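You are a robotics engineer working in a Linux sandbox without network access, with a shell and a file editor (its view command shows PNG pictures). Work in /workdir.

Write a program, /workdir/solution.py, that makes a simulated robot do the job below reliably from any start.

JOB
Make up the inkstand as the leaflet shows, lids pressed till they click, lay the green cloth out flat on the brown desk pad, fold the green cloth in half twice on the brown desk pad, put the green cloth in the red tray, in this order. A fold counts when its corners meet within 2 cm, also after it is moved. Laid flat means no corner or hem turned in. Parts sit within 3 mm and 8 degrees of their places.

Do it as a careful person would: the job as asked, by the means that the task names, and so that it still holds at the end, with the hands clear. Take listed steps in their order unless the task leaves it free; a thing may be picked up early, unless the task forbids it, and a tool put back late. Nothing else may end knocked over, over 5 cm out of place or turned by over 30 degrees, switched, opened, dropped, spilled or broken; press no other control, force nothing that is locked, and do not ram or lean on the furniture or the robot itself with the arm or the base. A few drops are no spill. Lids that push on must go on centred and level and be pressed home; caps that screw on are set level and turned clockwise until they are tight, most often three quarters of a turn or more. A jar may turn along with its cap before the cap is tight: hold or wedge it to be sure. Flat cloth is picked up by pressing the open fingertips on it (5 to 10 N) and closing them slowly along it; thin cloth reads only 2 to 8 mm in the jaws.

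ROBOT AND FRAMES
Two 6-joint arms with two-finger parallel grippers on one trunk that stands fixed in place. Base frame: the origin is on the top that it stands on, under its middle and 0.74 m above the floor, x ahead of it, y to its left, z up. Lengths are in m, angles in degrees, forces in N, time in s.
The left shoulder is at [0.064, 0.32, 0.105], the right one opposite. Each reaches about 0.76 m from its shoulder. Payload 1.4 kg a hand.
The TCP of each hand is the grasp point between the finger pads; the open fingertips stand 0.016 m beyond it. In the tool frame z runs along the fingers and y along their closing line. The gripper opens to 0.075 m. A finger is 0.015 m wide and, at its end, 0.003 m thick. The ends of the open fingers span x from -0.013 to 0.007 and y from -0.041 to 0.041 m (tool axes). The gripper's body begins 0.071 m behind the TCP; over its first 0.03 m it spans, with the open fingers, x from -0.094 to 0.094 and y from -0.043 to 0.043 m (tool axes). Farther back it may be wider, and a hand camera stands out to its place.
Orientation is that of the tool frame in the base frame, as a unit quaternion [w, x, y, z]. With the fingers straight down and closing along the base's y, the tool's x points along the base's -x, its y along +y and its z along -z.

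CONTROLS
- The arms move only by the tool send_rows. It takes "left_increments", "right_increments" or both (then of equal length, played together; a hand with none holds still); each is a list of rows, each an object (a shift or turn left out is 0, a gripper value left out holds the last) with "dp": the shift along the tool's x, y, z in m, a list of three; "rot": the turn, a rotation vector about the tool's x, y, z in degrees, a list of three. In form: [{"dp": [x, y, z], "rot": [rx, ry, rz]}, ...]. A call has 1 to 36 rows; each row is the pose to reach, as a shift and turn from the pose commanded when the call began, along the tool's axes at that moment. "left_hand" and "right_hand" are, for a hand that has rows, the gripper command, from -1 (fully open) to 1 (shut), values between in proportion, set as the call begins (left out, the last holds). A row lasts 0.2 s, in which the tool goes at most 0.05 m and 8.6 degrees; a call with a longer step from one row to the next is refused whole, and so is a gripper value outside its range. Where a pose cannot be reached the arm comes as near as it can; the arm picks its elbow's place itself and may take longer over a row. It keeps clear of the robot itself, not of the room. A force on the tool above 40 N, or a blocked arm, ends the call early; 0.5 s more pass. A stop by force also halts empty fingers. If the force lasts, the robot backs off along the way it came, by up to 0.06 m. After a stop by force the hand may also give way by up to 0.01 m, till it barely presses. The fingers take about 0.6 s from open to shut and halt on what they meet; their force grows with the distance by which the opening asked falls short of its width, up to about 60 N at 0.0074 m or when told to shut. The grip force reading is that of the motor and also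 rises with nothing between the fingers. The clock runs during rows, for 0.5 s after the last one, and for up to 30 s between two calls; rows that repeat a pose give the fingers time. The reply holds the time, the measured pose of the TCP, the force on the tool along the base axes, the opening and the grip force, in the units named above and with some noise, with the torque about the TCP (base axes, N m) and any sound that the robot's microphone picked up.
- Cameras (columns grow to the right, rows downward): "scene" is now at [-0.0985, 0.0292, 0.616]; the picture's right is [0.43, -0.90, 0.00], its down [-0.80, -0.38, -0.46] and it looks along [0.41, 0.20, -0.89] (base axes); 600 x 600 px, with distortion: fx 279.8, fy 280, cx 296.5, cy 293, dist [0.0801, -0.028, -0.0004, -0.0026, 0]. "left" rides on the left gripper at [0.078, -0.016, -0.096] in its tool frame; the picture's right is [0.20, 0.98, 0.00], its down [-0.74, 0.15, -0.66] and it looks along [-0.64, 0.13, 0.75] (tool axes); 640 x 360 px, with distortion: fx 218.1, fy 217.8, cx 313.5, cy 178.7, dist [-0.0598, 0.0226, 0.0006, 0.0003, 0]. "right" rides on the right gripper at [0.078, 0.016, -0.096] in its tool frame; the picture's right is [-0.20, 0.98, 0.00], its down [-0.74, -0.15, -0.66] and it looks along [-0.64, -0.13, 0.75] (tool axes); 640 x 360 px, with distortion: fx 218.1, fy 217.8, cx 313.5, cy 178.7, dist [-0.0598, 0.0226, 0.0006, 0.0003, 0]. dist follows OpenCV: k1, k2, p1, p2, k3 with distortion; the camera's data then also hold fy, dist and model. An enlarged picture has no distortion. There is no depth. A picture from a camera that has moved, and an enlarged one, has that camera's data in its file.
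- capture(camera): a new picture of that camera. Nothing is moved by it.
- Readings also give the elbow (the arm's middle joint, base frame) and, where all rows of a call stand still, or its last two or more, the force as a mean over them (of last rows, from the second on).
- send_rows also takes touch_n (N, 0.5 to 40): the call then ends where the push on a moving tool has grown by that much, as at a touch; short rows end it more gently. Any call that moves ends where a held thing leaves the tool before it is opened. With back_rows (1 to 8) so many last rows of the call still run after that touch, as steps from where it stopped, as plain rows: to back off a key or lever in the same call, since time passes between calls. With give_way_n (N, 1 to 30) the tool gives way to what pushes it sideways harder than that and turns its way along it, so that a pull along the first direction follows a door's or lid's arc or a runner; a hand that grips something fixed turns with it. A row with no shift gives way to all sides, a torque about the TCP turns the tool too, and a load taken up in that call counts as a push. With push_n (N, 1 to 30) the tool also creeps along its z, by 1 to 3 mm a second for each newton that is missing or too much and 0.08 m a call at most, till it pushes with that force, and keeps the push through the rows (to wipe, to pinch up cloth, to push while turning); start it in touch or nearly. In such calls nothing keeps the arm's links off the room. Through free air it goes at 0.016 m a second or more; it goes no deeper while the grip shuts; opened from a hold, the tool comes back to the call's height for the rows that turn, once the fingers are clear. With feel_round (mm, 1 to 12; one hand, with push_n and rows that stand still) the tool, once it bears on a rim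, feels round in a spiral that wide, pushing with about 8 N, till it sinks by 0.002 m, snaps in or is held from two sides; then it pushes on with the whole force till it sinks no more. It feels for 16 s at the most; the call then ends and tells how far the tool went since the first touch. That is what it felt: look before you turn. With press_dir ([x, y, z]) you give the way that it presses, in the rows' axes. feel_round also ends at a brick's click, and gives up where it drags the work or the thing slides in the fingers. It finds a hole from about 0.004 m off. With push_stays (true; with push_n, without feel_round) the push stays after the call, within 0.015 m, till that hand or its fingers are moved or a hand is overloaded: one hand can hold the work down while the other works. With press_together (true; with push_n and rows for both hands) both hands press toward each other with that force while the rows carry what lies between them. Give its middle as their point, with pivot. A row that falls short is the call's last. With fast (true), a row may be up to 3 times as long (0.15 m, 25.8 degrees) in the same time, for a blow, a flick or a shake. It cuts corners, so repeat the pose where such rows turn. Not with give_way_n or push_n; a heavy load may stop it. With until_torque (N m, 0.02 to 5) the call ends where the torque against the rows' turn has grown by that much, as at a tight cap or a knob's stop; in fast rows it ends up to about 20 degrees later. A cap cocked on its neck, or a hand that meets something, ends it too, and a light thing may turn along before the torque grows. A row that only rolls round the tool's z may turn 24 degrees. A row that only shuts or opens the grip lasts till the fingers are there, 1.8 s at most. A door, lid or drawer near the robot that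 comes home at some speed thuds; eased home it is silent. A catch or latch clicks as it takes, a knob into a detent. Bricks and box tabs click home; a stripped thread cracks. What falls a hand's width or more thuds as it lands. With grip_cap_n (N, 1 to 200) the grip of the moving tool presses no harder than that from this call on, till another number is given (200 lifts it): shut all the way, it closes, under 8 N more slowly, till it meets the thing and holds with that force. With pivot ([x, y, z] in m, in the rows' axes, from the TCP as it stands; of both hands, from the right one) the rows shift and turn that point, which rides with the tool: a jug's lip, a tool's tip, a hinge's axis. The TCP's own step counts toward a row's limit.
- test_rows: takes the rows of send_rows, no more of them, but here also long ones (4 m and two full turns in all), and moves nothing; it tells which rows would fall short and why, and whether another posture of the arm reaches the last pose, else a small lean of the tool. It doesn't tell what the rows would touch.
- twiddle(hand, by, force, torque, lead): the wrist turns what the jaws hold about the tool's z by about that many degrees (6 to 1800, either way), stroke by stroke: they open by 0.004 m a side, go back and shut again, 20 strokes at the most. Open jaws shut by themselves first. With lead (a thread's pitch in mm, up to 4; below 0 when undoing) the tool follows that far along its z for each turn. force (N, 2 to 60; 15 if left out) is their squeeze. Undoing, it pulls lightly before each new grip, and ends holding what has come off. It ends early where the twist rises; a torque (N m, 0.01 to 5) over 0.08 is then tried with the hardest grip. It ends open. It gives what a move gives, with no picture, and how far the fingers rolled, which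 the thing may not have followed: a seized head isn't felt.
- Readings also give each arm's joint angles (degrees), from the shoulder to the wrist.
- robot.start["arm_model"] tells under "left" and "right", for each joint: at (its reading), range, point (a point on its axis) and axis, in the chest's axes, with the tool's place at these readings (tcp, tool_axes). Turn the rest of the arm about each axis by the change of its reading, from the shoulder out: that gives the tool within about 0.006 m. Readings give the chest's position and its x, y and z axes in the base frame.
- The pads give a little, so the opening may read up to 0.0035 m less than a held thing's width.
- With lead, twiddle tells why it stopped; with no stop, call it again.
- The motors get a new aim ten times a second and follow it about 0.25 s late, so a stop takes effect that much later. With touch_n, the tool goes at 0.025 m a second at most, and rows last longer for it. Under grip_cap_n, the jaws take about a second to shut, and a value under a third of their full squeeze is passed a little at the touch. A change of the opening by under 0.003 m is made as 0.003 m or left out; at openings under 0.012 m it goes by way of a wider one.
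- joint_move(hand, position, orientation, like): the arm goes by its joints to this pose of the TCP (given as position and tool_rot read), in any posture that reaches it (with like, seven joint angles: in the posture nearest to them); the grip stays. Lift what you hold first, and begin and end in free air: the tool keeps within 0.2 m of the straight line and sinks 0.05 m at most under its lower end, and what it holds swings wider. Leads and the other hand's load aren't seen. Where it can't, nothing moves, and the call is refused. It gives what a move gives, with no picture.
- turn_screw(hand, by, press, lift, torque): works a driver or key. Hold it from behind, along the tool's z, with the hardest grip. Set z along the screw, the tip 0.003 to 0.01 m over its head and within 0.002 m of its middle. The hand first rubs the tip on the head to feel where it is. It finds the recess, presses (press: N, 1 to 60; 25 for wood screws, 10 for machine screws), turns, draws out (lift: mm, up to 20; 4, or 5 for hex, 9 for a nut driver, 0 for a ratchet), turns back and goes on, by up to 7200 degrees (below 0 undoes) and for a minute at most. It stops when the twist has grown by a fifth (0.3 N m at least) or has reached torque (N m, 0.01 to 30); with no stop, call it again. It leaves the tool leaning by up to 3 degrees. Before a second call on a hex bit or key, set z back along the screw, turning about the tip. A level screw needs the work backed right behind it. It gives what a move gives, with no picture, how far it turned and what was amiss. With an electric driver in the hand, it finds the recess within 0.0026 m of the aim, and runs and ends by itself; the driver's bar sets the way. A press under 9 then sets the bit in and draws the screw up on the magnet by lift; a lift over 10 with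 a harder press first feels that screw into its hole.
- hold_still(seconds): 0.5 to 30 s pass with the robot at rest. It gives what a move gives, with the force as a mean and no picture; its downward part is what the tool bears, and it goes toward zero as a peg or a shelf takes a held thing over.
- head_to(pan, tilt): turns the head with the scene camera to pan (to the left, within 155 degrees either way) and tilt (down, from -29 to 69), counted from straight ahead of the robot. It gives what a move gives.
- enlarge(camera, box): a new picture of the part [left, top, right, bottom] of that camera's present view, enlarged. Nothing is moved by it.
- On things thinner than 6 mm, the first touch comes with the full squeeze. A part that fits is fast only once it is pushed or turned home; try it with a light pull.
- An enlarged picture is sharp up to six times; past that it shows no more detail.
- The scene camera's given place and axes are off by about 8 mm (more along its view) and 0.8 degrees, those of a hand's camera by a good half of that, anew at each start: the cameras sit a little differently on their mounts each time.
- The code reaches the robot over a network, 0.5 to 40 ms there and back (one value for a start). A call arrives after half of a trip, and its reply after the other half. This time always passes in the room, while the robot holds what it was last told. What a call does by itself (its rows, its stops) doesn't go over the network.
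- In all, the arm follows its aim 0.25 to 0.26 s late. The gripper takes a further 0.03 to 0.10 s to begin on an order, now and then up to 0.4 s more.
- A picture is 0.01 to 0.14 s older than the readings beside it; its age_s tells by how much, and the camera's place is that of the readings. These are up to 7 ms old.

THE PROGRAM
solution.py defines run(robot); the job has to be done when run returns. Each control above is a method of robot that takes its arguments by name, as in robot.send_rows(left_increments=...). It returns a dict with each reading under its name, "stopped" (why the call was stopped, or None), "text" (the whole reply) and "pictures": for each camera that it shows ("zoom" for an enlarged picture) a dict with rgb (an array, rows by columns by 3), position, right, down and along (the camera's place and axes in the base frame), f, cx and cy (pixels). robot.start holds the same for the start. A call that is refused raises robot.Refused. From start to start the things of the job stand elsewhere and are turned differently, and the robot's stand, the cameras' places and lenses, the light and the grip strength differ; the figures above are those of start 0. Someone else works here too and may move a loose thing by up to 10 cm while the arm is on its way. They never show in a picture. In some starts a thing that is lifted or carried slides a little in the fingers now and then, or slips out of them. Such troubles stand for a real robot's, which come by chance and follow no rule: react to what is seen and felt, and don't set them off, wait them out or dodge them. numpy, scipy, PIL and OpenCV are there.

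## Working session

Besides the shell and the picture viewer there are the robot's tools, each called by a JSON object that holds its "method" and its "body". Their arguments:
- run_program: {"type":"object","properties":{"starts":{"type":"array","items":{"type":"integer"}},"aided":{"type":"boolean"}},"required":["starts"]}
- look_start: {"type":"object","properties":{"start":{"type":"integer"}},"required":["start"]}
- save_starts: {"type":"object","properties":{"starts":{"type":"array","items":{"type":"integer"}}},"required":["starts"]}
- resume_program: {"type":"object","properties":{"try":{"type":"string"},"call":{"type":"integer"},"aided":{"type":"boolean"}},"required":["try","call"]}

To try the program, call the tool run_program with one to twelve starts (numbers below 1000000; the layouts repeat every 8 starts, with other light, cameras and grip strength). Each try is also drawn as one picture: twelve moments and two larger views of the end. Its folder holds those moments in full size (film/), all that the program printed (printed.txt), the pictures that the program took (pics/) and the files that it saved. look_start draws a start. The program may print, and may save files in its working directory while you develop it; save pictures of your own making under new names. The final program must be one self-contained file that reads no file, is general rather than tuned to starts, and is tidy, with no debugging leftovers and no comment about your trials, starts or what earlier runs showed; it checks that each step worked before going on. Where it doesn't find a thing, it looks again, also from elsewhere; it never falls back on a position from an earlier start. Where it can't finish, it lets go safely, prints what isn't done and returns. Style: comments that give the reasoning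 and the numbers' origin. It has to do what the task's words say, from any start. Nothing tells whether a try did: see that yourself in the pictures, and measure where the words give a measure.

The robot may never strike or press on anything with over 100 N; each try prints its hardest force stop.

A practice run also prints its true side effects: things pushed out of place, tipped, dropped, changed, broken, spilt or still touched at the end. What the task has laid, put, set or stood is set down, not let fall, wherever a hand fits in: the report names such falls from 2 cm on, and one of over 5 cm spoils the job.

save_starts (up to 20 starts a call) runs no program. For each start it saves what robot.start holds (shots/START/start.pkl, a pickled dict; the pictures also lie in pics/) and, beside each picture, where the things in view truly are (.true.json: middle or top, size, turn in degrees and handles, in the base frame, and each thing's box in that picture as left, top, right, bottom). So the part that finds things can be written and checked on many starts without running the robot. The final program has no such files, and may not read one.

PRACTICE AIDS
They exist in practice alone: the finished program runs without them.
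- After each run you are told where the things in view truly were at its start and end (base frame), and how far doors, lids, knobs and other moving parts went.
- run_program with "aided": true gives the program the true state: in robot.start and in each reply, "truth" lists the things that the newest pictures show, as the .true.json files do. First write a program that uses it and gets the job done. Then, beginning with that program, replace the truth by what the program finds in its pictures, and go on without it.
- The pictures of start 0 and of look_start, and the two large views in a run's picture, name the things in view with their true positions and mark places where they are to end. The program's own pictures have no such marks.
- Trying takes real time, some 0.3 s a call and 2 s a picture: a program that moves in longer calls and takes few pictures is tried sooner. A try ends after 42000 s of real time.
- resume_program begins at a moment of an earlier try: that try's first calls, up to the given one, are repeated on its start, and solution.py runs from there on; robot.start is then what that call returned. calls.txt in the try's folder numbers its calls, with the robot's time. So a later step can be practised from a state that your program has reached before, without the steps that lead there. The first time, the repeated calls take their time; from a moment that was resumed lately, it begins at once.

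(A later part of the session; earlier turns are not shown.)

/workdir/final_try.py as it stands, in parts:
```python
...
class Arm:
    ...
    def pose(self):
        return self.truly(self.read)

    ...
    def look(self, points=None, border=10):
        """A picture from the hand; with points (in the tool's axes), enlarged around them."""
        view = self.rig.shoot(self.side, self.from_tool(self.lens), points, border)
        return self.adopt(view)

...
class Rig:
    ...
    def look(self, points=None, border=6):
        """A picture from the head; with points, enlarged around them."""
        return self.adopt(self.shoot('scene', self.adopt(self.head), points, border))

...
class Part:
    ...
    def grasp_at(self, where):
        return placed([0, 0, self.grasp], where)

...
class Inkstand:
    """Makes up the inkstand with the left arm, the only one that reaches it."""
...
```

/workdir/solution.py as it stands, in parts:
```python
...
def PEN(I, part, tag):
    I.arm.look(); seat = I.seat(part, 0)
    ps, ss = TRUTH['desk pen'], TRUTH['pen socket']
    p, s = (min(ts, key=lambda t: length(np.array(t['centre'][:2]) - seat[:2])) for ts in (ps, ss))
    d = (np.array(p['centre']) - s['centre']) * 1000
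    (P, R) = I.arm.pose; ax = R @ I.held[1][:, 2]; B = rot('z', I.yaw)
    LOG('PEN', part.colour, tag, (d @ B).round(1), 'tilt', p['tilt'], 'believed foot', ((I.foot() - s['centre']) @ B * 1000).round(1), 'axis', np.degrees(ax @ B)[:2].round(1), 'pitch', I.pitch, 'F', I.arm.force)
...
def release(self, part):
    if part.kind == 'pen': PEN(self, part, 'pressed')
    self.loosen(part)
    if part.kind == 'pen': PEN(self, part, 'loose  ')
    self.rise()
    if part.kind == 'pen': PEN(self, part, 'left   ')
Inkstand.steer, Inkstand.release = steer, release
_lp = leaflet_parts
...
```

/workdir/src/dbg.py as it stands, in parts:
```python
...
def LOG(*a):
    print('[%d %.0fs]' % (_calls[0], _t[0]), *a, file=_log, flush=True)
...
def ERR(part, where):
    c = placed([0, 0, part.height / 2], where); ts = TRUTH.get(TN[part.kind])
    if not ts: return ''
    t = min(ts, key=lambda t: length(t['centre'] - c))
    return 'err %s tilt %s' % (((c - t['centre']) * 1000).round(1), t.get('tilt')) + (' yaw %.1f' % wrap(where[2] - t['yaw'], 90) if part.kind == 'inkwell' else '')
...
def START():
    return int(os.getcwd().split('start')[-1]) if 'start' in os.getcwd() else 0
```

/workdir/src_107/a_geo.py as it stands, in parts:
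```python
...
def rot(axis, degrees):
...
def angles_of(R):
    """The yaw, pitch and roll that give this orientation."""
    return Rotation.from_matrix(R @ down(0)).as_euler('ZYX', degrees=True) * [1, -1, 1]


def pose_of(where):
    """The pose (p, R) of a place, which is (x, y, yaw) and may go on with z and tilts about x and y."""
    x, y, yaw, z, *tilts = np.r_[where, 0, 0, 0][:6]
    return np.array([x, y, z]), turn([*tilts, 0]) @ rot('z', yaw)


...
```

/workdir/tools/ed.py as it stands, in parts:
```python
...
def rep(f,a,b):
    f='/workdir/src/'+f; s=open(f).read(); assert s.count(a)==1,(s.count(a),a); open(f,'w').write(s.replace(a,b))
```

{"method": "run_program", "body": {"starts": [74,79,81,84,85], "aided": true}}

```text
start 74: the program ran to its end; ended at 244 s after 162 calls; force stops 0; side effects: none; picture: runs/108_start74/film.png
truly, at the start (base frame, m): inkstand base middle [0.108, 0.549, 0.015], turned 91.0 degrees; inkwell middle [0.267, 0.623, 0.027], turned 97.0 degrees; pen socket middle [0.364, 0.516, 0.022], turned 92.0 degrees; desk pen middle [0.344, 0.465, 0.066], turned 92.0 degrees; inkwell middle [0.339, 0.625, 0.027], turned 88.0 degrees; pen socket middle [0.249, 0.513, 0.022], turned 92.0 degrees; desk pen middle [0.272, 0.463, 0.066], turned 92.0 degrees; sand shaker middle [0.307, 0.515, 0.028], turned 92.0 degrees; inkwell lid middle [0.341, 0.565, 0.015], turned 92.0 degrees; inkwell lid middle [0.269, 0.563, 0.015], turned 92.0 degrees; green cloth middle [0.185, 0.217, 0.025], its own corners [[0.276, 0.157, 0.006], [0.256, 0.236, 0.001], [0.128, 0.3, 0.001], [0.152, 0.144, 0.001]], 18% lying open; brown desk pad top [0.2, 0.215, 0.0], turned 90.0 degrees; red tray inside top [0.275, -0.128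, 0.005], turned 69.0 degrees; red tray middle [0.275, -0.128, 0.011], turned 69.0 degrees; inkstand leaflet middle [-0.145, 0.495, 0.133], turned 89.0 degrees; inkstand parts tray middle [0.306, 0.549, 0.019], turned 92.0 degrees
truly, at the end (base frame, m): inkstand base middle [0.108, 0.549, 0.015], turned 91.0 degrees; inkwell middle [0.267, 0.622, 0.027], turned 97.0 degrees; pen socket middle [0.106, 0.647, 0.029], turned 88.0 degrees; desk pen middle [0.108, 0.451, 0.079], turned 153.0 degrees; inkwell middle [0.339, 0.625, 0.027], turned 88.0 degrees; pen socket middle [0.111, 0.452, 0.029], turned 136.0 degrees; desk pen middle [0.106, 0.647, 0.079], turned 137.0 degrees; sand shaker middle [0.307, 0.515, 0.028], turned 92.0 degrees; inkwell lid middle [0.341, 0.565, 0.015], turned 92.0 degrees; inkwell lid middle [0.269, 0.563, 0.015], turned 92.0 degrees; green cloth middle [0.185, 0.217, 0.025], its own corners [[0.276, 0.157, 0.006], [0.256, 0.236, 0.001], [0.128, 0.3, 0.001], [0.152, 0.144, 0.001]], 18% lying open; brown desk pad top [0.2, 0.215, 0.0], turned 90.0 degrees; red tray inside top [0.275, -0.128, 0.005], turned 69.0 degrees; red tray middle [0.275, -0.128, 0.011], turned 69.0 degrees; inkstand parts tray middle [0.306, 0.549, 0.019], turned 92.0 degrees

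start 79: the program ran to its end; ended at 211 s after 144 calls; force stops 0; side effects: none; picture: runs/108_start79/film.png
truly, at the start (base frame, m): inkstand base middle [0.102, 0.561, 0.015], turned 79.0 degrees; inkwell middle [0.264, 0.61, 0.027], turned 95.0 degrees; pen socket middle [0.358, 0.501, 0.022], turned 90.0 degrees; desk pen middle [0.336, 0.45, 0.066], turned 90.0 degrees; inkwell middle [0.336, 0.61, 0.027], turned 86.0 degrees; pen socket middle [0.242, 0.501, 0.022], turned 90.0 degrees; desk pen middle [0.264, 0.45, 0.066], turned 90.0 degrees; sand shaker middle [0.3, 0.501, 0.028], turned 90.0 degrees; inkwell lid middle [0.336, 0.55, 0.015], turned 90.0 degrees; inkwell lid middle [0.264, 0.55, 0.015], turned 90.0 degrees; green cloth middle [0.185, 0.217, 0.025], its own corners [[0.276, 0.157, 0.006], [0.256, 0.236, 0.001], [0.128, 0.3, 0.001], [0.152, 0.144, 0.001]], 18% lying open; brown desk pad top [0.2, 0.215, 0.0], turned 90.0 degrees; red tray inside top [0.303, -0.144, 0.005], turned 93.0 degrees; red tray middle [0.303, -0.144, 0.011], turned 93.0 degrees; inkstand parts tray middle [0.3, 0.535, 0.019], turned 90.0 degrees; inkstand leaflet middle [-0.151, 0.446, 0.133], turned 94.0 degrees
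truly, at the end (base frame, m): inkstand base middle [0.102, 0.561, 0.015], turned 79.0 degrees; inkwell middle [0.264, 0.61, 0.027], turned 95.0 degrees; pen socket middle [0.121, 0.658, 0.029], turned 35.0 degrees; desk pen middle [0.083, 0.466, 0.079], turned 152.0 degrees; inkwell middle [0.336, 0.61, 0.027], turned 86.0 degrees; pen socket middle [0.084, 0.465, 0.029], turned 129.0 degrees; desk pen middle [0.122, 0.659, 0.079], turned 133.0 degrees; sand shaker middle [0.3, 0.501, 0.028], turned 90.0 degrees; inkwell lid middle [0.336, 0.55, 0.015], turned 90.0 degrees; inkwell lid middle [0.264, 0.55, 0.015], turned 90.0 degrees; green cloth middle [0.185, 0.217, 0.025], its own corners [[0.276, 0.157, 0.006], [0.256, 0.236, 0.001], [0.128, 0.3, 0.001], [0.152, 0.144, 0.001]], 18% lying open; brown desk pad top [0.2, 0.215, 0.0], turned 90.0 degrees; red tray inside top [0.303, -0.144, 0.005], turned 93.0 degrees; red tray middle [0.303, -0.144, 0.011], turned 93.0 degrees; inkstand parts tray middle [0.3, 0.535, 0.019], turned 90.0 degrees

start 81: the program ran to its end; ended at 416 s after 261 calls; force stops 1, the hardest at 40 N; side effects: none; picture: runs/108_start81/film.png
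truly, at the start (base frame, m): inkstand base middle [0.113, 0.559, 0.015], turned 86.0 degrees; inkwell middle [0.294, 0.633, 0.027], turned 88.0 degrees; pen socket middle [0.374, 0.513, 0.022], turned 83.0 degrees; desk pen middle [0.346, 0.465, 0.066], turned 83.0 degrees; inkwell middle [0.366, 0.624, 0.027], turned 79.0 degrees; pen socket middle [0.26, 0.527, 0.022], turned 83.0 degrees; desk pen middle [0.275, 0.474, 0.066], turned 83.0 degrees; sand shaker middle [0.317, 0.52, 0.028], turned 83.0 degrees; inkwell lid middle [0.358, 0.564, 0.015], turned 83.0 degrees; inkwell lid middle [0.287, 0.573, 0.015], turned 83.0 degrees; green cloth middle [0.185, 0.217, 0.025], its own corners [[0.276, 0.157, 0.006], [0.256, 0.236, 0.001], [0.128, 0.3, 0.001], [0.152, 0.144, 0.001]], 18% lying open; brown desk pad top [0.2, 0.215, 0.0], turned 90.0 degrees; red tray inside top [0.264, -0.156, 0.005], turned 95.0 degrees; red tray middle [0.264, -0.156, 0.011], turned 95.0 degrees; inkstand parts tray middle [0.321, 0.554, 0.019], turned 83.0 degrees; inkstand leaflet middle [-0.153, 0.447, 0.133], turned 82.0 degrees
truly, at the end (base frame, m): inkstand base middle [0.113, 0.559, 0.015], turned 86.0 degrees; inkwell middle [0.276, 0.648, 0.027], turned 91.0 degrees; pen socket middle [0.119, 0.657, 0.029], turned 90.0 degrees; desk pen middle [0.103, 0.462, 0.079], turned 128.0 degrees; inkwell middle [0.366, 0.624, 0.027], turned 79.0 degrees; pen socket middle [0.107, 0.462, 0.029], turned 128.0 degrees; desk pen middle [0.119, 0.657, 0.079], turned 125.0 degrees; sand shaker middle [0.317, 0.52, 0.028], turned 83.0 degrees; inkwell lid middle [0.358, 0.565, 0.015], turned 83.0 degrees; inkwell lid middle [0.288, 0.572, 0.015], turned 82.0 degrees; green cloth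 middle [0.185, 0.217, 0.025], its own corners [[0.276, 0.157, 0.006], [0.256, 0.236, 0.001], [0.128, 0.3, 0.001], [0.152, 0.144, 0.001]], 18% lying open; brown desk pad top [0.2, 0.215, 0.0], turned 90.0 degrees; red tray inside top [0.264, -0.156, 0.005], turned 95.0 degrees; inkstand parts tray middle [0.321, 0.554, 0.019], turned 83.0 degrees; red tray middle [0.264, -0.156, 0.011], turned 95.0 degrees; inkstand leaflet middle [-0.153, 0.447, 0.133], turned 82.0 degrees

start 84: the program ran to its end; ended at 208 s after 143 calls; force stops 0; side effects: none; picture: runs/108_start84/film.png
truly, at the start (base frame, m): inkstand base middle [0.097, 0.565, 0.015], turned 79.0 degrees; inkwell middle [0.264, 0.61, 0.027], turned 95.0 degrees; pen socket middle [0.358, 0.501, 0.022], turned 90.0 degrees; desk pen middle [0.336, 0.45, 0.066], turned 90.0 degrees; inkwell middle [0.336, 0.61, 0.027], turned 86.0 degrees; pen socket middle [0.242, 0.501, 0.022], turned 90.0 degrees; desk pen middle [0.264, 0.45, 0.066], turned 90.0 degrees; sand shaker middle [0.3, 0.501, 0.028], turned 90.0 degrees; inkwell lid middle [0.336, 0.55, 0.015], turned 90.0 degrees; inkwell lid middle [0.264, 0.55, 0.015], turned 90.0 degrees; green cloth middle [0.185, 0.217, 0.025], its own corners [[0.276, 0.157, 0.006], [0.256, 0.236, 0.001], [0.128, 0.3, 0.001], [0.152, 0.144, 0.001]], 18% lying open; brown desk pad top [0.2, 0.215, 0.0], turned 90.0 degrees; red tray inside top [0.287, -0.12, 0.005], turned 97.0 degrees; red tray middle [0.287, -0.12, 0.011], turned 97.0 degrees; inkstand leaflet middle [-0.144, 0.504, 0.133], turned 88.0 degrees; inkstand parts tray middle [0.3, 0.535, 0.019], turned 90.0 degrees
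truly, at the end (base frame, m): inkstand base middle [0.097, 0.565, 0.015], turned 79.0 degrees; inkwell middle [0.264, 0.61, 0.027], turned 95.0 degrees; pen socket middle [0.115, 0.661, 0.029], turned 41.0 degrees; desk pen middle [0.078, 0.471, 0.079], turned 155.0 degrees; inkwell middle [0.336, 0.61, 0.027], turned 86.0 degrees; pen socket middle [0.079, 0.469, 0.029], turned 116.0 degrees; desk pen middle [0.115, 0.663, 0.079], turned 133.0 degrees; sand shaker middle [0.3, 0.501, 0.028], turned 90.0 degrees; inkwell lid middle [0.336, 0.55, 0.015], turned 90.0 degrees; inkwell lid middle [0.264, 0.55, 0.015], turned 90.0 degrees; green cloth middle [0.185, 0.217, 0.025], its own corners [[0.276, 0.157, 0.006], [0.256, 0.236, 0.001], [0.128, 0.3, 0.001], [0.152, 0.144, 0.001]], 18% lying open; brown desk pad top [0.2, 0.215, 0.0], turned 90.0 degrees; red tray inside top [0.287, -0.12, 0.005], turned 97.0 degrees; red tray middle [0.287, -0.12, 0.011], turned 97.0 degrees; inkstand parts tray middle [0.3, 0.535, 0.019], turned 90.0 degrees

start 85: the program ran to its end; ended at 242 s after 156 calls; force stops 0; side effects: none; picture: runs/108_start85/film.png
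truly, at the start (base frame, m): inkstand base middle [0.112, 0.537, 0.015], turned 93.0 degrees; inkwell middle [0.264, 0.61, 0.027], turned 95.0 degrees; pen socket middle [0.358, 0.501, 0.022], turned 90.0 degrees; desk pen middle [0.336, 0.45, 0.066], turned 90.0 degrees; inkwell middle [0.336, 0.61, 0.027], turned 86.0 degrees; pen socket middle [0.242, 0.501, 0.022], turned 90.0 degrees; desk pen middle [0.264, 0.45, 0.066], turned 90.0 degrees; sand shaker middle [0.3, 0.501, 0.028], turned 90.0 degrees; inkwell lid middle [0.336, 0.55, 0.015], turned 90.0 degrees; inkwell lid middle [0.264, 0.55, 0.015], turned 90.0 degrees; green cloth middle [0.185, 0.217, 0.025], its own corners [[0.276, 0.157, 0.006], [0.256, 0.236, 0.001], [0.128, 0.3, 0.001], [0.152, 0.144, 0.001]], 18% lying open; brown desk pad top [0.2, 0.215, 0.0], turned 90.0 degrees; red tray inside top [0.273, -0.152, 0.005], turned 83.0 degrees; inkstand parts tray middle [0.3, 0.535, 0.019], turned 90.0 degrees; red tray middle [0.273, -0.152, 0.011], turned 83.0 degrees; inkstand leaflet middle [-0.114, 0.584, 0.133], turned 88.0 degrees
truly, at the end (base frame, m): inkstand base middle [0.112, 0.537, 0.015], turned 93.0 degrees; inkwell middle [0.264, 0.61, 0.027], turned 95.0 degrees; pen socket middle [0.107, 0.635, 0.029], turned 88.0 degrees; desk pen middle [0.116, 0.44, 0.079], turned 157.0 degrees; inkwell middle [0.336, 0.61, 0.027], turned 86.0 degrees; pen socket middle [0.119, 0.439, 0.029], turned 60.0 degrees; desk pen middle [0.107, 0.636, 0.079], turned 135.0 degrees; sand shaker middle [0.3, 0.501, 0.028], turned 90.0 degrees; inkwell lid middle [0.336, 0.55, 0.015], turned 90.0 degrees; inkwell lid middle [0.264, 0.55, 0.015], turned 90.0 degrees; green cloth middle [0.185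, 0.217, 0.025], its own corners [[0.276, 0.157, 0.006], [0.256, 0.236, 0.001], [0.128, 0.3, 0.001], [0.152, 0.144, 0.001]], 18% lying open; brown desk pad top [0.2, 0.215, 0.0], turned 90.0 degrees; red tray inside top [0.273, -0.152, 0.005], turned 83.0 degrees; red tray middle [0.273, -0.152, 0.011], turned 83.0 degrees; inkstand parts tray middle [0.3, 0.535, 0.019], turned 90.0 degrees
```

```bash
cd /workdir && for d in runs/108_*; do echo $d; grep -h "PEN\|TROUBLE\|FAILED\|picked.*pen" $d/log.txt | cut -c1-170; done
```

```text
runs/108_start74
[120 190s] picked red pen 0.0115 err [ 3.9 -0.7 -0. ] tilt 0
[129 200s] PEN red steered [ 3.   0.5 77. ] tilt 2 believed foot [ 0.6 -3.2 18.7] axis [ 0.3 -0. ] pitch 10 F [0.3 1.9 0.1]
[133 206s] PEN red pressed [ 1.8  1.3 50. ] tilt 2 believed foot [-0.2 -2.8 -9. ] axis [ 0.  -0.1] pitch 10 F [0.  0.2 7.6]
[135 207s] PEN red loose   [ 1.   0.2 50. ] tilt 1 believed foot [-0.2 -2.8 -9.3] axis [ 0.2 -0.1] pitch 10 F [ 0.3 -3.4 -0.1]
[137 209s] PEN red left    [ 1.   0.2 50. ] tilt 1 believed foot [ 0.6 -4.2 62.5] axis [-0.  -0.1] pitch 10 F [ 0.4 -2.3 -2.6]
[142 219s] picked blue pen 0.0113 err [4.3 0.9 0. ] tilt 0
[151 230s] PEN blue steered [ 4.   0.9 79. ] tilt 3 believed foot [-0.8 -4.4 18. ] axis [0.1 0. ] pitch 15 F [-0.2 -0.5  2.3]
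[156 237s] PEN blue pressed [ 2. -0. 50.] tilt 3 believed foot [ -3.   -3.8 -11.2] axis [ 0.1 -0.1] pitch 15 F [-1.5 -1.6  9.9]
[158 239s] PEN blue loose   [-0.9  3.  50. ] tilt 4 believed foot [ -2.2  -4.3 -11.4] axis [0.2 0.1] pitch 15 F [0.9 1.3 1.8]
[160 241s] PEN blue left    [-0.9  3.  50. ] tilt 4 believed foot [-2.  -4.5 60.5] axis [-0.1  0.2] pitch 15 F [-0.6 -1.  -1.8]
runs/108_start79
[101 155s] picked red pen 0.0112 err [-1.2  3.5  0. ] tilt 0
[110 165s] PEN red steered [ 2.8  1.5 75. ] tilt 1 believed foot [ 4.7  4.  17.5] axis [ 0.2 -0.1] pitch 10 F [1.  3.1 0.6]
[114 171s] PEN red pressed [ 1.   0.2 50. ] tilt 1 believed foot [ 3.   2.5 -8.9] axis [-0.  -0.1] pitch 10 F [-0.1  2.2 10.7]
[116 172s] PEN red loose   [ 0.2 -1.  50. ] tilt 1 believed foot [  4.6   3.  -10.8] axis [-0.1 -0.1] pitch 10 F [-0.8 -2.2 -1. ]
[118 175s] PEN red left    [ 1.2 -0.8 50. ] tilt 0 believed foot [ 7.4  2.2 61.5] axis [-0.2 -0.1] pitch 10 F [-1.4 -3.3 -2.1]
[123 184s] picked blue pen 0.0112 err [-1.1  3.6  0. ] tilt 1
[132 195s] PEN blue steered [ 2.1  0.9 81. ] tilt 2 believed foot [ 3.7  2.5 20.8] axis [0.2 0. ] pitch 10 F [-1.1  1.2  1.2]
[138 204s] PEN blue pressed [ 1.1  0.9 50. ] tilt 2 believed foot [  3.6   2.6 -10.9] axis [ 0.3 -0.1] pitch 10 F [0.7 0.7 9.5]
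[140 206s] PEN blue loose   [ 1.1  0.9 50. ] tilt 2 believed foot [  2.6   2.3 -11.6] axis [ 0.5 -0.1] pitch 10 F [-0.5 -0.9  0.8]
[142 208s] PEN blue left    [ 1.1  0.9 50. ] tilt 2 believed foot [ 5.2  2.6 61.4] axis [ 0.1 -0. ] pitch 10 F [ 0.4 -2.2 -1.7]
runs/108_start81
[102 159s] picked red pen 0.0112 err [ 1.7  1.5 -0. ] tilt 1
[111 169s] PEN red steered [ 3.9  0.7 78. ] tilt 2 believed foot [ 3.3 -0.2 19.7] axis [ 0.2 -0. ] pitch 10 F [0.  1.3 0.8]
[115 175s] PEN red pressed [ 1.8  1.3 50. ] tilt 2 believed foot [ 1.3  0.1 -9.8] axis [ 0.1 -0.1] pitch 10 F [ 0.7  2.3 10.1]
[117 176s] PEN red loose   [ 1.   0.2 50. ] tilt 1 believed foot [  1.3   0.  -10.4] axis [ 0.2 -0.1] pitch 10 F [-0.7 -3.1  1.2]
[119 178s] PEN red left    [ 0.  0. 50.] tilt 0 believed foot [ 5.8  0.6 59.3] axis [-1.6 -0.1] pitch 10 F [-0.1 -0.1 -1.2]
[124 188s] picked blue pen 0.0116 err [3.1 4.7 0. ] tilt 0
[127 193s] TROUBLE stopped in row 11 (left hand): the held thing left the tool; the commanded pose is now the measured one ['place', 'come_over', 'go', 'follow', 'play'] 
[150 236s] picked blue pen 0.0 err [169.4 -34.1 -58.8] tilt 0
[151 236s] TROUBLE the fingers have missed the blue pen ['pick', 'stand_up', 'pick_fallen', 'grasp', 'shut_on'] 0.0 [0.2886 0.5907 0.0167] [([0.103, 0.462, 0.079], 5), ([
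[152 236s] PEN blue pressed [-0.4  4.  50. ] tilt 5 believed foot [ 138.6 -169.4  -76.1] axis [10.6  1.4] pitch 0 F [0.2 1.1 6. ]
[154 238s] PEN blue loose   [-0.4  4.  50. ] tilt 5 believed foot [ 139.5 -168.9  -76.6] axis [10.5  1.3] pitch 0 F [-1.1 -2.4  3.7]
[156 240s] PEN blue left    [-0.4  4.  50. ] tilt 5 believed foot [ 142.8 -170.3   -7.8] axis [9.8 1.1] pitch 0 F [-0.1 -1.2 -0.4]
[179 284s] picked blue pen 0.0 err [167.9 -36.5 -60.7] tilt 0
[180 284s] TROUBLE the fingers have missed the blue pen ['pick', 'stand_up', 'pick_fallen', 'grasp', 'shut_on'] 0.0 [0.2916 0.5979 0.0192] [([0.103, 0.462, 0.079], 5), ([
[181 284s] PEN blue pressed [-0.4  4.  50. ] tilt 5 believed foot [ 145.6 -172.9  -73.5] axis [11.1  2.5] pitch 0 F [-1.  -2.6 14. ]
[183 285s] PEN blue loose   [-0.4  4.  50. ] tilt 5 believed foot [ 145.3 -168.8  -75.2] axis [11.1  1.8] pitch 0 F [-1.8 -3.2  6.2]
[185 287s] PEN blue left    [-0.4  4.  50. ] tilt 5 believed foot [ 151.3 -169.2  -10.4] axis [9.8 1.3] pitch 0 F [-0.8 -0.6 -1.9]
[208 329s] TROUBLE stopped in row 8 (left hand): the force on the tool passed its limit at 40 N (the readings are from after the stop); the commanded pose is now the meas
[209 329s] PEN blue pressed [-0.4  4.  50. ] tilt 5 believed foot [ 149.  -164.7  -63.5] axis [12.4  2.2] pitch 0 F [-2.1 -2.7  0. ]
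[211 330s] PEN blue loose   [-0.4  4.  50. ] tilt 5 believed foot [ 152.3 -165.1  -62.8] axis [11.9  2.1] pitch 0 F [-1.7 -2.5 -0.4]
[213 332s] PEN blue left    [-0.4  4.  50. ] tilt 5 believed foot [ 155.2 -167.     7.7] axis [8.7 3.8] pitch 0 F [-0.5 -0.4 -1.3]
[236 376s] picked blue pen 0.0 err [165.3 -36.1 -64.4] tilt 0
[237 376s] TROUBLE the fingers have missed the blue pen ['pick', 'stand_up', 'pick_fallen', 'grasp', 'shut_on'] 0.0 [0.2871 0.597  0.0143] [([0.103, 0.462, 0.079], 5), ([
[238 376s] PEN blue pressed [-0.4  4.  50. ] tilt 5 believed foot [ 144.1 -167.7  -78.4] axis [11.2  1.9] pitch 0 F [-0.6 -2.   8. ]
[240 378s] PEN blue loose   [-0.4  4.  50. ] tilt 5 believed foot [ 148.7 -169.8  -79.2] axis [10.4  2.4] pitch 0 F [ 1.6 -0.5  6.1]
[242 380s] PEN blue left    [-0.4  4.  50. ] tilt 5 believed foot [ 151.2 -167.2  -12.2] axis [9.6 1.4] pitch 0 F [-0.7 -1.4 -1.3]
[261 412s] TROUBLE the blue pen is not to be found ['pick', 'stand_up', 'find_fallen'] 0.0751 [0.245  0.6467 0.1544] [([0.103, 0.462, 0.079], 5), ([0.119, 0.657, 0.079], 
[261 412s] FAILED Trouble('the blue pen is not in its place') [('main', 2716), ('make_up', 1733)]
runs/108_start84
[101 154s] picked red pen 0.011 err [ 2.6 11.7 -0. ] tilt 0
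[110 165s] PEN red steered [ 3.7  2.6 78. ] tilt 3 believed foot [14.4  4.1 19.5] axis [ 0.3 -0.2] pitch 10 F [0.  1.3 0.2]
[114 170s] PEN red pressed [ 2.   0.3 50. ] tilt 3 believed foot [13.3  3.7 -9.9] axis [-0.1  0.1] pitch 10 F [-0.8 -2.   5.3]
[116 172s] PEN red loose   [ 2.   0.3 50. ] tilt 3 believed foot [ 15.2   3.7 -10.7] axis [-0.1  0. ] pitch 10 F [-0.4 -3.7 -1.4]
[118 174s] PEN red left    [ 2.   0.3 50. ] tilt 3 believed foot [17.5  3.4 60.8] axis [-1.8 -0. ] pitch 10 F [-0.1 -2.9 -2.7]
[123 184s] picked blue pen 0.0112 err [ 4.7 12.3  0. ] tilt 1
[132 194s] PEN blue steered [ 4.2  1.7 74. ] tilt 3 believed foot [14.4 -2.3 18. ] axis [-0.4  0.1] pitch 10 F [-1.2  1.1  1.1]
[137 201s] PEN blue pressed [ 2.1  0.8 50. ] tilt 3 believed foot [12.2 -3.  -6.2] axis [-0.   0.3] pitch 10 F [-0.4  0.1 10.3]
[139 203s] PEN blue loose   [ 2.1  0.8 50. ] tilt 3 believed foot [12.6 -1.1 -5.9] axis [-0.   0.3] pitch 10 F [ 0.8 -0.1 -0.8]
[141 205s] PEN blue left    [ 2.1  0.8 50. ] tilt 3 believed foot [13.4 -0.5 66.3] axis [-0.2  0.2] pitch 10 F [ 0.8 -1.2 -1.8]
runs/108_start85
[114 188s] picked red pen 0.0113 err [ 0.4  2.9 -0. ] tilt 0
[123 198s] PEN red steered [ 3.   0.4 78. ] tilt 2 believed foot [ 4.7  1.1 18.8] axis [ 0.2 -0.2] pitch 10 F [1.  1.  1.1]
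[127 204s] PEN red pressed [ 1.   0.1 50. ] tilt 2 believed foot [ 2.9  0.9 -9.8] axis [ 0.1 -0.1] pitch 10 F [ 0.  -0.3  7.9]
[129 205s] PEN red loose   [-0.9 -1.1 50. ] tilt 2 believed foot [  3.6   0.6 -11.4] axis [ 0.1 -0.1] pitch 10 F [-1.  -3.5  0.8]
[131 207s] PEN red left    [-0.9 -1.1 50. ] tilt 2 believed foot [ 3.9  0.2 61. ] axis [-0.  -0.1] pitch 10 F [-0.5 -3.1 -1.7]
[136 217s] picked blue pen 0.0113 err [ 0.9  5.7 -0. ] tilt 0
[145 228s] PEN blue steered [ 2.1  0.7 81. ] tilt 2 believed foot [ 1.9 -1.4 19.4] axis [ 0.  -0.2] pitch 20 F [0.1 1.9 1. ]
[150 236s] PEN blue pressed [ 1.1  0.8 50. ] tilt 2 believed foot [  2.4  -0.4 -13.2] axis [-0.4  0.2] pitch 20 F [ 0.2 -1.7  9.7]
[152 237s] PEN blue loose   [ 0.6  4.  50. ] tilt 5 believed foot [  2.8  -0.3 -13.2] axis [-0.3  0. ] pitch 20 F [ 0.3 -0.4 -1.5]
[154 239s] PEN blue left    [ 1.4  2.8 50. ] tilt 4 believed foot [ 1.9 -2.5 57.3] axis [-0.3  0.3] pitch 20 F [-0.4 -1.2 -1.1]
```

```bash
cd /workdir && python3 - <<'E'
exec(open('tools/ed.py').read())
rep('exp_pen.txt',"""Inkstand.steer, Inkstand.release = steer, release""","""_shut = Inkstand.shut_on
def shut_on(self, part, where, pose):
    if part.kind == 'pen':
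        LOG('PEN seen lean', np.degrees(pose_of(where)[1][:, 2] @ rot('z', angles_of(pose[1])[0]))[:2].round(1), ERR(part, where))
        if START() % 2: where = where * [1, 1, 1, 1, 0, 0] + np.r_[(part.grasp_at(where) - pose_of(where)[0])[:2], 0, 0, 0, 0]
    _shut(self, part, where, pose)
    if part.kind == 'pen': self.arm.look(); LOG('PEN gripped', ERR(part, where))
Inkstand.steer, Inkstand.release, Inkstand.shut_on = steer, release, shut_on""")
rep('exp_pen.txt',"""    if part.kind == 'pen': PEN(self, part, 'loose  ')
""","")
E
tools/b.sh exp_pen.txt; grep -n "def pose_of" -A8 src/a_geo.py; grep -n "^class EdgeFit" -A48 src/b_see.py
```

```text
83:def pose_of(where):
84-    """The pose (p, R) of a place, which is (x, y, yaw) and may go on with z and tilts about x and y."""
85-    x, y, yaw, z, *tilts = np.r_[where, 0, 0, 0][:6]
86-    return np.array([x, y, z]), turn([*tilts, 0]) @ rot('z', yaw)
87-
88-
89-def placed(points, where):
90-    """Points given in a thing's own axes, for the thing standing at this place."""
91-    p, R = pose_of(where)
198:class EdgeFit:
199-    """Lays an outline that depends on some unknowns onto the edges of a picture.
200-
201-    outline(x) gives the edge elements in pixels; x0 and cov say what is known of x beforehand.
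202-    hidden is an image that is 1 where something else is known to be in front.
203-    """
204-
205-    def __init__(self, view, outline, x0, cov, tint, hidden, strong):
206-        self.view, self.outline, self.tint, self.hidden, self.strong = view, outline, tint, hidden, strong
207-        values, vectors = np.linalg.eigh(cov)
208-        self.x0, self.root = np.array(x0, float), vectors * np.sqrt(np.maximum(values, 1e-18))
209-        z = self.search()
210-        for reach in (6.0, 3.5, 2.5, 2.5):
211-            z = self.refine(z, reach)
212-        self.x, self.surprise = self.x0 + self.root @ z, float(length(z))
213-        self.found &= np.abs(self.misfit(self.x, True)) < 1.0
214-        self.count = int(self.found.sum())
215-        self.share = self.count / max(self.visible(outline(self.x)[:, 0]).sum(), 1)
216-        self.clarity = self.count * self.share ** 4
217-
218-    def visible(self, uv):
219-        return self.view.inside(uv) & (sample(self.hidden, uv) < 0.5)
220-
221-    def search(self):
222-        """Random search from coarse to fine, in units of the prior's standard deviations."""
223-        rng = np.random.default_rng(0)
224-        z, scale = np.zeros(len(self.x0)), 1.3
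225-        while True:
226-            elements, J = jacobian(lambda w: self.outline(self.x0 + self.root @ w), z, np.full(len(z), 0.01))
227-            near = np.flatnonzero(self.view.inside(elements[:, 0], -40))
228-            if len(near) < 8:
229-                return z
230-            near = near[::1 + len(near) // 160]
231-            elements, J = elements[near], J[near, 0]
232-            spread = scale * np.median(np.sqrt((J ** 2).sum((1, 2))))
233-            if spread < 2.5:
234-                return z
235-            soft = min(max(spread / 7, 1.0), 8.0)
236-            image, across = np.log(blur(self.view.rgb, soft) + 10), normals(elements) * 1.5 * soft
237-            tries = z + scale * rng.normal(size=(2500, len(z))) * (np.arange(2500) > 0)[:, None]
238-            uv = elements[:, 0] + ((tries - z) @ J.reshape(-1, len(z)).T).reshape(len(tries), -1, 2)
239-            tint = self.tint if self.tint.ndim == 1 else self.tint[near]
240-            rise = np.tanh(contrast(sample(image, uv + across) - sample(image, uv - across), tint) / self.strong)
241-            seen = self.visible(uv)
242-            score = (rise * seen).sum(1) / np.maximum(seen.sum(1), 0.8 * np.median(seen.sum(1)) + 1)
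243-            # Keep only the part of the step that shows in the picture.
244-            flat, best = J.reshape(-1, len(z)), tries[score.argmax()]
245-            z = np.linalg.solve(flat.T @ flat + np.eye(len(z)) * len(flat) * (soft / 8) ** 2, flat.T @ (flat @ best))
246-            scale *= 0.45
```

{"method": "run_program", "body": {"starts": [74,79,81,84,85], "aided": true}}

```text
start 74: the program ran to its end; ended at 209 s after 142 calls; force stops 0; side effects: none; picture: runs/109_start74/film.png
truly, at the start (base frame, m): inkstand base middle [0.108, 0.549, 0.015], turned 91.0 degrees; inkwell middle [0.267, 0.623, 0.027], turned 97.0 degrees; pen socket middle [0.364, 0.516, 0.022], turned 92.0 degrees; desk pen middle [0.344, 0.465, 0.066], turned 92.0 degrees; inkwell middle [0.339, 0.625, 0.027], turned 88.0 degrees; pen socket middle [0.249, 0.513, 0.022], turned 92.0 degrees; desk pen middle [0.272, 0.463, 0.066], turned 92.0 degrees; sand shaker middle [0.307, 0.515, 0.028], turned 92.0 degrees; inkwell lid middle [0.341, 0.565, 0.015], turned 92.0 degrees; inkwell lid middle [0.269, 0.563, 0.015], turned 92.0 degrees; green cloth middle [0.185, 0.217, 0.025], its own corners [[0.276, 0.157, 0.006], [0.256, 0.236, 0.001], [0.128, 0.3, 0.001], [0.152, 0.144, 0.001]], 18% lying open; brown desk pad top [0.2, 0.215, 0.0], turned 90.0 degrees; red tray inside top [0.275, -0.128, 0.005], turned 69.0 degrees; red tray middle [0.275, -0.128, 0.011], turned 69.0 degrees; inkstand leaflet middle [-0.145, 0.495, 0.133], turned 89.0 degrees; inkstand parts tray middle [0.306, 0.549, 0.019], turned 92.0 degrees
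truly, at the end (base frame, m): inkstand base middle [0.108, 0.549, 0.015], turned 91.0 degrees; inkwell middle [0.267, 0.623, 0.027], turned 97.0 degrees; pen socket middle [0.106, 0.648, 0.029], turned 88.0 degrees; desk pen middle [0.111, 0.453, 0.079], turned 154.0 degrees; inkwell middle [0.339, 0.625, 0.027], turned 88.0 degrees; pen socket middle [0.111, 0.451, 0.029], turned 135.0 degrees; desk pen middle [0.104, 0.649, 0.079], turned 137.0 degrees; sand shaker middle [0.307, 0.515, 0.028], turned 92.0 degrees; inkwell lid middle [0.341, 0.565, 0.015], turned 92.0 degrees; inkwell lid middle [0.269, 0.563, 0.015], turned 92.0 degrees; green cloth middle [0.185, 0.217, 0.025], its own corners [[0.276, 0.157, 0.006], [0.256, 0.236, 0.001], [0.128, 0.3, 0.001], [0.152, 0.144, 0.001]], 18% lying open; brown desk pad top [0.2, 0.215, 0.0], turned 90.0 degrees; red tray inside top [0.275, -0.128, 0.005], turned 69.0 degrees; red tray middle [0.275, -0.128, 0.011], turned 69.0 degrees; inkstand parts tray middle [0.306, 0.549, 0.019], turned 92.0 degrees

start 79: the program ran to its end; ended at 209 s after 143 calls; force stops 0; side effects: none; picture: runs/109_start79/film.png
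truly, at the start (base frame, m): inkstand base middle [0.102, 0.561, 0.015], turned 79.0 degrees; inkwell middle [0.264, 0.61, 0.027], turned 95.0 degrees; pen socket middle [0.358, 0.501, 0.022], turned 90.0 degrees; desk pen middle [0.336, 0.45, 0.066], turned 90.0 degrees; inkwell middle [0.336, 0.61, 0.027], turned 86.0 degrees; pen socket middle [0.242, 0.501, 0.022], turned 90.0 degrees; desk pen middle [0.264, 0.45, 0.066], turned 90.0 degrees; sand shaker middle [0.3, 0.501, 0.028], turned 90.0 degrees; inkwell lid middle [0.336, 0.55, 0.015], turned 90.0 degrees; inkwell lid middle [0.264, 0.55, 0.015], turned 90.0 degrees; green cloth middle [0.185, 0.217, 0.025], its own corners [[0.276, 0.157, 0.006], [0.256, 0.236, 0.001], [0.128, 0.3, 0.001], [0.152, 0.144, 0.001]], 18% lying open; brown desk pad top [0.2, 0.215, 0.0], turned 90.0 degrees; red tray inside top [0.303, -0.144, 0.005], turned 93.0 degrees; red tray middle [0.303, -0.144, 0.011], turned 93.0 degrees; inkstand parts tray middle [0.3, 0.535, 0.019], turned 90.0 degrees; inkstand leaflet middle [-0.151, 0.446, 0.133], turned 94.0 degrees
truly, at the end (base frame, m): inkstand base middle [0.102, 0.561, 0.015], turned 79.0 degrees; inkwell middle [0.264, 0.61, 0.027], turned 95.0 degrees; pen socket middle [0.121, 0.658, 0.029], turned 36.0 degrees; desk pen middle [0.082, 0.463, 0.079], turned 152.0 degrees; inkwell middle [0.336, 0.61, 0.027], turned 86.0 degrees; pen socket middle [0.083, 0.465, 0.029], turned 132.0 degrees; desk pen middle [0.12, 0.658, 0.079], turned 133.0 degrees; sand shaker middle [0.3, 0.501, 0.028], turned 90.0 degrees; inkwell lid middle [0.336, 0.55, 0.015], turned 90.0 degrees; inkwell lid middle [0.264, 0.55, 0.015], turned 90.0 degrees; green cloth middle [0.185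, 0.217, 0.025], its own corners [[0.276, 0.157, 0.006], [0.256, 0.236, 0.001], [0.128, 0.3, 0.001], [0.152, 0.144, 0.001]], 18% lying open; brown desk pad top [0.2, 0.215, 0.0], turned 90.0 degrees; red tray inside top [0.303, -0.144, 0.005], turned 93.0 degrees; red tray middle [0.303, -0.144, 0.011], turned 93.0 degrees; inkstand parts tray middle [0.3, 0.535, 0.019], turned 90.0 degrees

start 81: the program ran to its end; ended at 208 s after 143 calls; force stops 0; side effects: none; picture: runs/109_start81/film.png
truly, at the start (base frame, m): inkstand base middle [0.113, 0.559, 0.015], turned 86.0 degrees; inkwell middle [0.294, 0.633, 0.027], turned 88.0 degrees; pen socket middle [0.374, 0.513, 0.022], turned 83.0 degrees; desk pen middle [0.346, 0.465, 0.066], turned 83.0 degrees; inkwell middle [0.366, 0.624, 0.027], turned 79.0 degrees; pen socket middle [0.26, 0.527, 0.022], turned 83.0 degrees; desk pen middle [0.275, 0.474, 0.066], turned 83.0 degrees; sand shaker middle [0.317, 0.52, 0.028], turned 83.0 degrees; inkwell lid middle [0.358, 0.564, 0.015], turned 83.0 degrees; inkwell lid middle [0.287, 0.573, 0.015], turned 83.0 degrees; green cloth middle [0.185, 0.217, 0.025], its own corners [[0.276, 0.157, 0.006], [0.256, 0.236, 0.001], [0.128, 0.3, 0.001], [0.152, 0.144, 0.001]], 18% lying open; brown desk pad top [0.2, 0.215, 0.0], turned 90.0 degrees; red tray inside top [0.264, -0.156, 0.005], turned 95.0 degrees; red tray middle [0.264, -0.156, 0.011], turned 95.0 degrees; inkstand parts tray middle [0.321, 0.554, 0.019], turned 83.0 degrees; inkstand leaflet middle [-0.153, 0.447, 0.133], turned 82.0 degrees
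truly, at the end (base frame, m): inkstand base middle [0.113, 0.559, 0.015], turned 86.0 degrees; inkwell middle [0.294, 0.633, 0.027], turned 88.0 degrees; pen socket middle [0.12, 0.658, 0.029], turned 90.0 degrees; desk pen middle [0.107, 0.462, 0.079], turned 138.0 degrees; inkwell middle [0.366, 0.624, 0.027], turned 79.0 degrees; pen socket middle [0.107, 0.461, 0.029], turned 128.0 degrees; desk pen middle [0.121, 0.656, 0.079], turned 124.0 degrees; sand shaker middle [0.317, 0.52, 0.028], turned 83.0 degrees; inkwell lid middle [0.358, 0.564, 0.015], turned 83.0 degrees; inkwell lid middle [0.287, 0.573, 0.015], turned 83.0 degrees; green cloth middle [0.185, 0.217, 0.025], its own corners [[0.276, 0.157, 0.006], [0.256, 0.236, 0.001], [0.128, 0.3, 0.001], [0.152, 0.144, 0.001]], 18% lying open; brown desk pad top [0.2, 0.215, 0.0], turned 90.0 degrees; red tray inside top [0.264, -0.156, 0.005], turned 95.0 degrees; red tray middle [0.264, -0.156, 0.011], turned 95.0 degrees; inkstand parts tray middle [0.321, 0.554, 0.019], turned 83.0 degrees

start 84: the program ran to its end; ended at 204 s after 140 calls; force stops 0; side effects: none; picture: runs/109_start84/film.png
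truly, at the start (base frame, m): inkstand base middle [0.097, 0.565, 0.015], turned 79.0 degrees; inkwell middle [0.264, 0.61, 0.027], turned 95.0 degrees; pen socket middle [0.358, 0.501, 0.022], turned 90.0 degrees; desk pen middle [0.336, 0.45, 0.066], turned 90.0 degrees; inkwell middle [0.336, 0.61, 0.027], turned 86.0 degrees; pen socket middle [0.242, 0.501, 0.022], turned 90.0 degrees; desk pen middle [0.264, 0.45, 0.066], turned 90.0 degrees; sand shaker middle [0.3, 0.501, 0.028], turned 90.0 degrees; inkwell lid middle [0.336, 0.55, 0.015], turned 90.0 degrees; inkwell lid middle [0.264, 0.55, 0.015], turned 90.0 degrees; green cloth middle [0.185, 0.217, 0.025], its own corners [[0.276, 0.157, 0.006], [0.256, 0.236, 0.001], [0.128, 0.3, 0.001], [0.152, 0.144, 0.001]], 18% lying open; brown desk pad top [0.2, 0.215, 0.0], turned 90.0 degrees; red tray inside top [0.287, -0.12, 0.005], turned 97.0 degrees; red tray middle [0.287, -0.12, 0.011], turned 97.0 degrees; inkstand leaflet middle [-0.144, 0.504, 0.133], turned 88.0 degrees; inkstand parts tray middle [0.3, 0.535, 0.019], turned 90.0 degrees
truly, at the end (base frame, m): inkstand base middle [0.097, 0.565, 0.015], turned 79.0 degrees; inkwell middle [0.264, 0.61, 0.027], turned 95.0 degrees; pen socket middle [0.115, 0.662, 0.029], turned 43.0 degrees; desk pen middle [0.079, 0.471, 0.079], turned 156.0 degrees; inkwell middle [0.336, 0.61, 0.027], turned 86.0 degrees; pen socket middle [0.079, 0.469, 0.029], turned 117.0 degrees; desk pen middle [0.116, 0.664, 0.079], turned 134.0 degrees; sand shaker middle [0.3, 0.501, 0.028], turned 90.0 degrees; inkwell lid middle [0.336, 0.55, 0.015], turned 90.0 degrees; inkwell lid middle [0.264, 0.55, 0.015], turned 90.0 degrees; green cloth middle [0.185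, 0.217, 0.025], its own corners [[0.276, 0.157, 0.006], [0.256, 0.236, 0.001], [0.128, 0.3, 0.001], [0.152, 0.144, 0.001]], 18% lying open; brown desk pad top [0.2, 0.215, 0.0], turned 90.0 degrees; red tray inside top [0.287, -0.12, 0.005], turned 97.0 degrees; inkstand parts tray middle [0.3, 0.535, 0.019], turned 90.0 degrees; red tray middle [0.287, -0.12, 0.011], turned 97.0 degrees

start 85: the program ran to its end; ended at 207 s after 142 calls; force stops 0; side effects: none; picture: runs/109_start85/film.png
truly, at the start (base frame, m): inkstand base middle [0.112, 0.537, 0.015], turned 93.0 degrees; inkwell middle [0.264, 0.61, 0.027], turned 95.0 degrees; pen socket middle [0.358, 0.501, 0.022], turned 90.0 degrees; desk pen middle [0.336, 0.45, 0.066], turned 90.0 degrees; inkwell middle [0.336, 0.61, 0.027], turned 86.0 degrees; pen socket middle [0.242, 0.501, 0.022], turned 90.0 degrees; desk pen middle [0.264, 0.45, 0.066], turned 90.0 degrees; sand shaker middle [0.3, 0.501, 0.028], turned 90.0 degrees; inkwell lid middle [0.336, 0.55, 0.015], turned 90.0 degrees; inkwell lid middle [0.264, 0.55, 0.015], turned 90.0 degrees; green cloth middle [0.185, 0.217, 0.025], its own corners [[0.276, 0.157, 0.006], [0.256, 0.236, 0.001], [0.128, 0.3, 0.001], [0.152, 0.144, 0.001]], 18% lying open; brown desk pad top [0.2, 0.215, 0.0], turned 90.0 degrees; red tray inside top [0.273, -0.152, 0.005], turned 83.0 degrees; inkstand parts tray middle [0.3, 0.535, 0.019], turned 90.0 degrees; red tray middle [0.273, -0.152, 0.011], turned 83.0 degrees; inkstand leaflet middle [-0.114, 0.584, 0.133], turned 88.0 degrees
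truly, at the end (base frame, m): inkstand base middle [0.112, 0.537, 0.015], turned 93.0 degrees; inkwell middle [0.264, 0.61, 0.027], turned 95.0 degrees; pen socket middle [0.106, 0.636, 0.029], turned 89.0 degrees; desk pen middle [0.117, 0.44, 0.079], turned 160.0 degrees; inkwell middle [0.336, 0.61, 0.027], turned 86.0 degrees; pen socket middle [0.118, 0.439, 0.029], turned 60.0 degrees; desk pen middle [0.108, 0.634, 0.079], turned 135.0 degrees; sand shaker middle [0.3, 0.501, 0.028], turned 90.0 degrees; inkwell lid middle [0.336, 0.55, 0.015], turned 90.0 degrees; inkwell lid middle [0.264, 0.55, 0.015], turned 90.0 degrees; green cloth middle [0.185, 0.217, 0.025], its own corners [[0.276, 0.157, 0.006], [0.256, 0.236, 0.001], [0.128, 0.3, 0.001], [0.152, 0.144, 0.001]], 18% lying open; brown desk pad top [0.2, 0.215, 0.0], turned 90.0 degrees; red tray inside top [0.273, -0.152, 0.005], turned 83.0 degrees; red tray middle [0.273, -0.152, 0.011], turned 83.0 degrees; inkstand parts tray middle [0.3, 0.535, 0.019], turned 90.0 degrees
```

```bash
cd /workdir && for d in runs/109_*; do echo $d; grep -h "PEN\|TROUBLE\|FAILED" $d/log.txt | sed 's/believed foot.*axis/axis/; s/ F .*//' | cut -c1-150; done
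```

```text
runs/109_start74
[99 153s] PEN seen lean [-0.1 -0.9] err [ 3.3 -0.8 -0. ] tilt 0
[101 155s] PEN gripped err [ 4.3 -1.8 -0. ] tilt 1
[110 165s] PEN red steered [ 3.7  2.6 76. ] tilt 2 axis [-0.1  0.2] pitch 10
[114 171s] PEN red pressed [ 0.8  1.1 50. ] tilt 1 axis [-0.4  0.1] pitch 10
[117 174s] PEN red left    [ 0.7  2.1 50. ] tilt 2 axis [-0.1  0.3] pitch 10
[121 182s] PEN seen lean [-1.6 -0.9] err [3.4 0.8 0. ] tilt 0
[123 184s] PEN gripped err [3.4 0.8 0. ] tilt 1
[132 194s] PEN blue steered [ 3.  -0.1 79. ] tilt 3 axis [ 0.1 -0.1] pitch 15
[137 202s] PEN blue pressed [ 2.   0.9 50. ] tilt 3 axis [-0.1 -0.1] pitch 15
[140 205s] PEN blue left    [ 2.  -0.1 50. ] tilt 3 axis [-0.2 -0.1] pitch 15
runs/109_start79
[100 154s] PEN seen lean [-1.8 -0.9] err [-1.7  3.  -0. ] tilt 0
[102 156s] PEN gripped err [-1.7  3.   0. ] tilt 0
[111 166s] PEN red steered [ 2.8  1.5 80. ] tilt 1 axis [-0.1 -0.4] pitch 10
[115 172s] PEN red pressed [ 0.8  1.2 50. ] tilt 0 axis [-0.1 -0.4] pitch 10
[118 175s] PEN red left    [-0.2  1.  50. ] tilt 0 axis [-0.2 -0.4] pitch 10
[122 183s] PEN seen lean [-1.4 -0.8] err [-0.4  5.  -0. ] tilt 0
[124 185s] PEN gripped err [0.6 4.  0. ] tilt 1
[133 195s] PEN blue steered [ 3.1  0.8 81. ] tilt 1 axis [-0.2  0. ] pitch 10
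[138 203s] PEN blue pressed [ 1.  -0.1 50. ] tilt 1 axis [ 0.  -0.1] pitch 10
[141 206s] PEN blue left    [-1.9  1.1 50. ] tilt 3 axis [-0.2  0. ] pitch 10
runs/109_start81
[99 151s] PEN seen lean [-1. -0.] err [ 0.6  2.9 -0. ] tilt 0
[101 153s] PEN gripped err [0.6 2.8 0. ] tilt 0
[110 163s] PEN red steered [ 2.8  1.5 80. ] tilt 1 axis [-0.   0.1] pitch 10
[114 169s] PEN red pressed [ 0.8  1.2 50. ] tilt 1 axis [-0.2  0. ] pitch 10
[117 172s] PEN red left    [-1.8 -1.3 50. ] tilt 3 axis [-0.4  0. ] pitch 10
[121 180s] PEN seen lean [-1.6 -0.3] err [ 2.8  4.1 -0. ] tilt 0
[123 182s] PEN gripped err [2.7 4.  0. ] tilt 0
[132 192s] PEN blue steered [ 1.9  1.2 80. ] tilt 1 axis [0.6 0.2] pitch 10
[138 202s] PEN blue pressed [ 2.   0.2 50. ] tilt 1 axis [0.5 0.2] pitch 10
[141 205s] PEN blue left    [ 1.   0.1 50. ] tilt 0 axis [0.4 0.3] pitch 10
runs/109_start84
[97 149s] PEN seen lean [-1.9 -1. ] err [ 2.2 10.1 -0.1] tilt 0
[99 151s] PEN gripped err [ 2.2 10.1 -0.1] tilt 0
[108 161s] PEN red steered [ 2.5  3.4 77. ] tilt 3 axis [ 0.1 -0.1] pitch 10
[112 167s] PEN red pressed [ 1.8  1.3 50. ] tilt 3 axis [-0.  -0.1] pitch 10
[115 170s] PEN red left    [ 2.1 -0.7 50. ] tilt 4 axis [-1.8  0.1] pitch 10
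[119 178s] PEN seen lean [-1.8 -0.7] err [ 3.  10.6  0. ] tilt 0
[121 180s] PEN gripped err [ 3.  11.6  0. ] tilt 0
[130 190s] PEN blue steered [ 5.1  0.5 72. ] tilt 4 axis [0.1 0.1] pitch 10
[135 198s] PEN blue pressed [ 3.2  1.7 50. ] tilt 3 axis [ 0. -0.] pitch 10
[138 201s] PEN blue left    [ 2.  -0.2 50. ] tilt 3 axis [0. 0.] pitch 10
runs/109_start85
[99 151s] PEN seen lean [-0.8 -0.6] err [ 0.   2.9 -0. ] tilt 0
[101 153s] PEN gripped err [ 0.   1.9 -0. ] tilt 1
[110 163s] PEN red steered [ 2.8  1.4 79. ] tilt 1 axis [-0.  -0.1] pitch 10
[114 169s] PEN red pressed [ 1.   0.1 50. ] tilt 1 axis [ 0.2 -0. ] pitch 10
[117 172s] PEN red left    [-0.7 -2.1 50. ] tilt 2 axis [0.1 0.1] pitch 10
[121 180s] PEN seen lean [-1.7 -0.8] err [-0.   4.8 -0. ] tilt 0
[123 182s] PEN gripped err [-0.   4.7 -0. ] tilt 0
[132 193s] PEN blue steered [ 2.3  1.7 80. ] tilt 1 axis [-0.   0.2] pitch 20
[137 201s] PEN blue pressed [ 1.1  0.8 50. ] tilt 2 axis [-0.1  0.2] pitch 20
[140 204s] PEN blue left    [ 1.1  0.8 50. ] tilt 2 axis [-0.3  0.4] pitch 20
```

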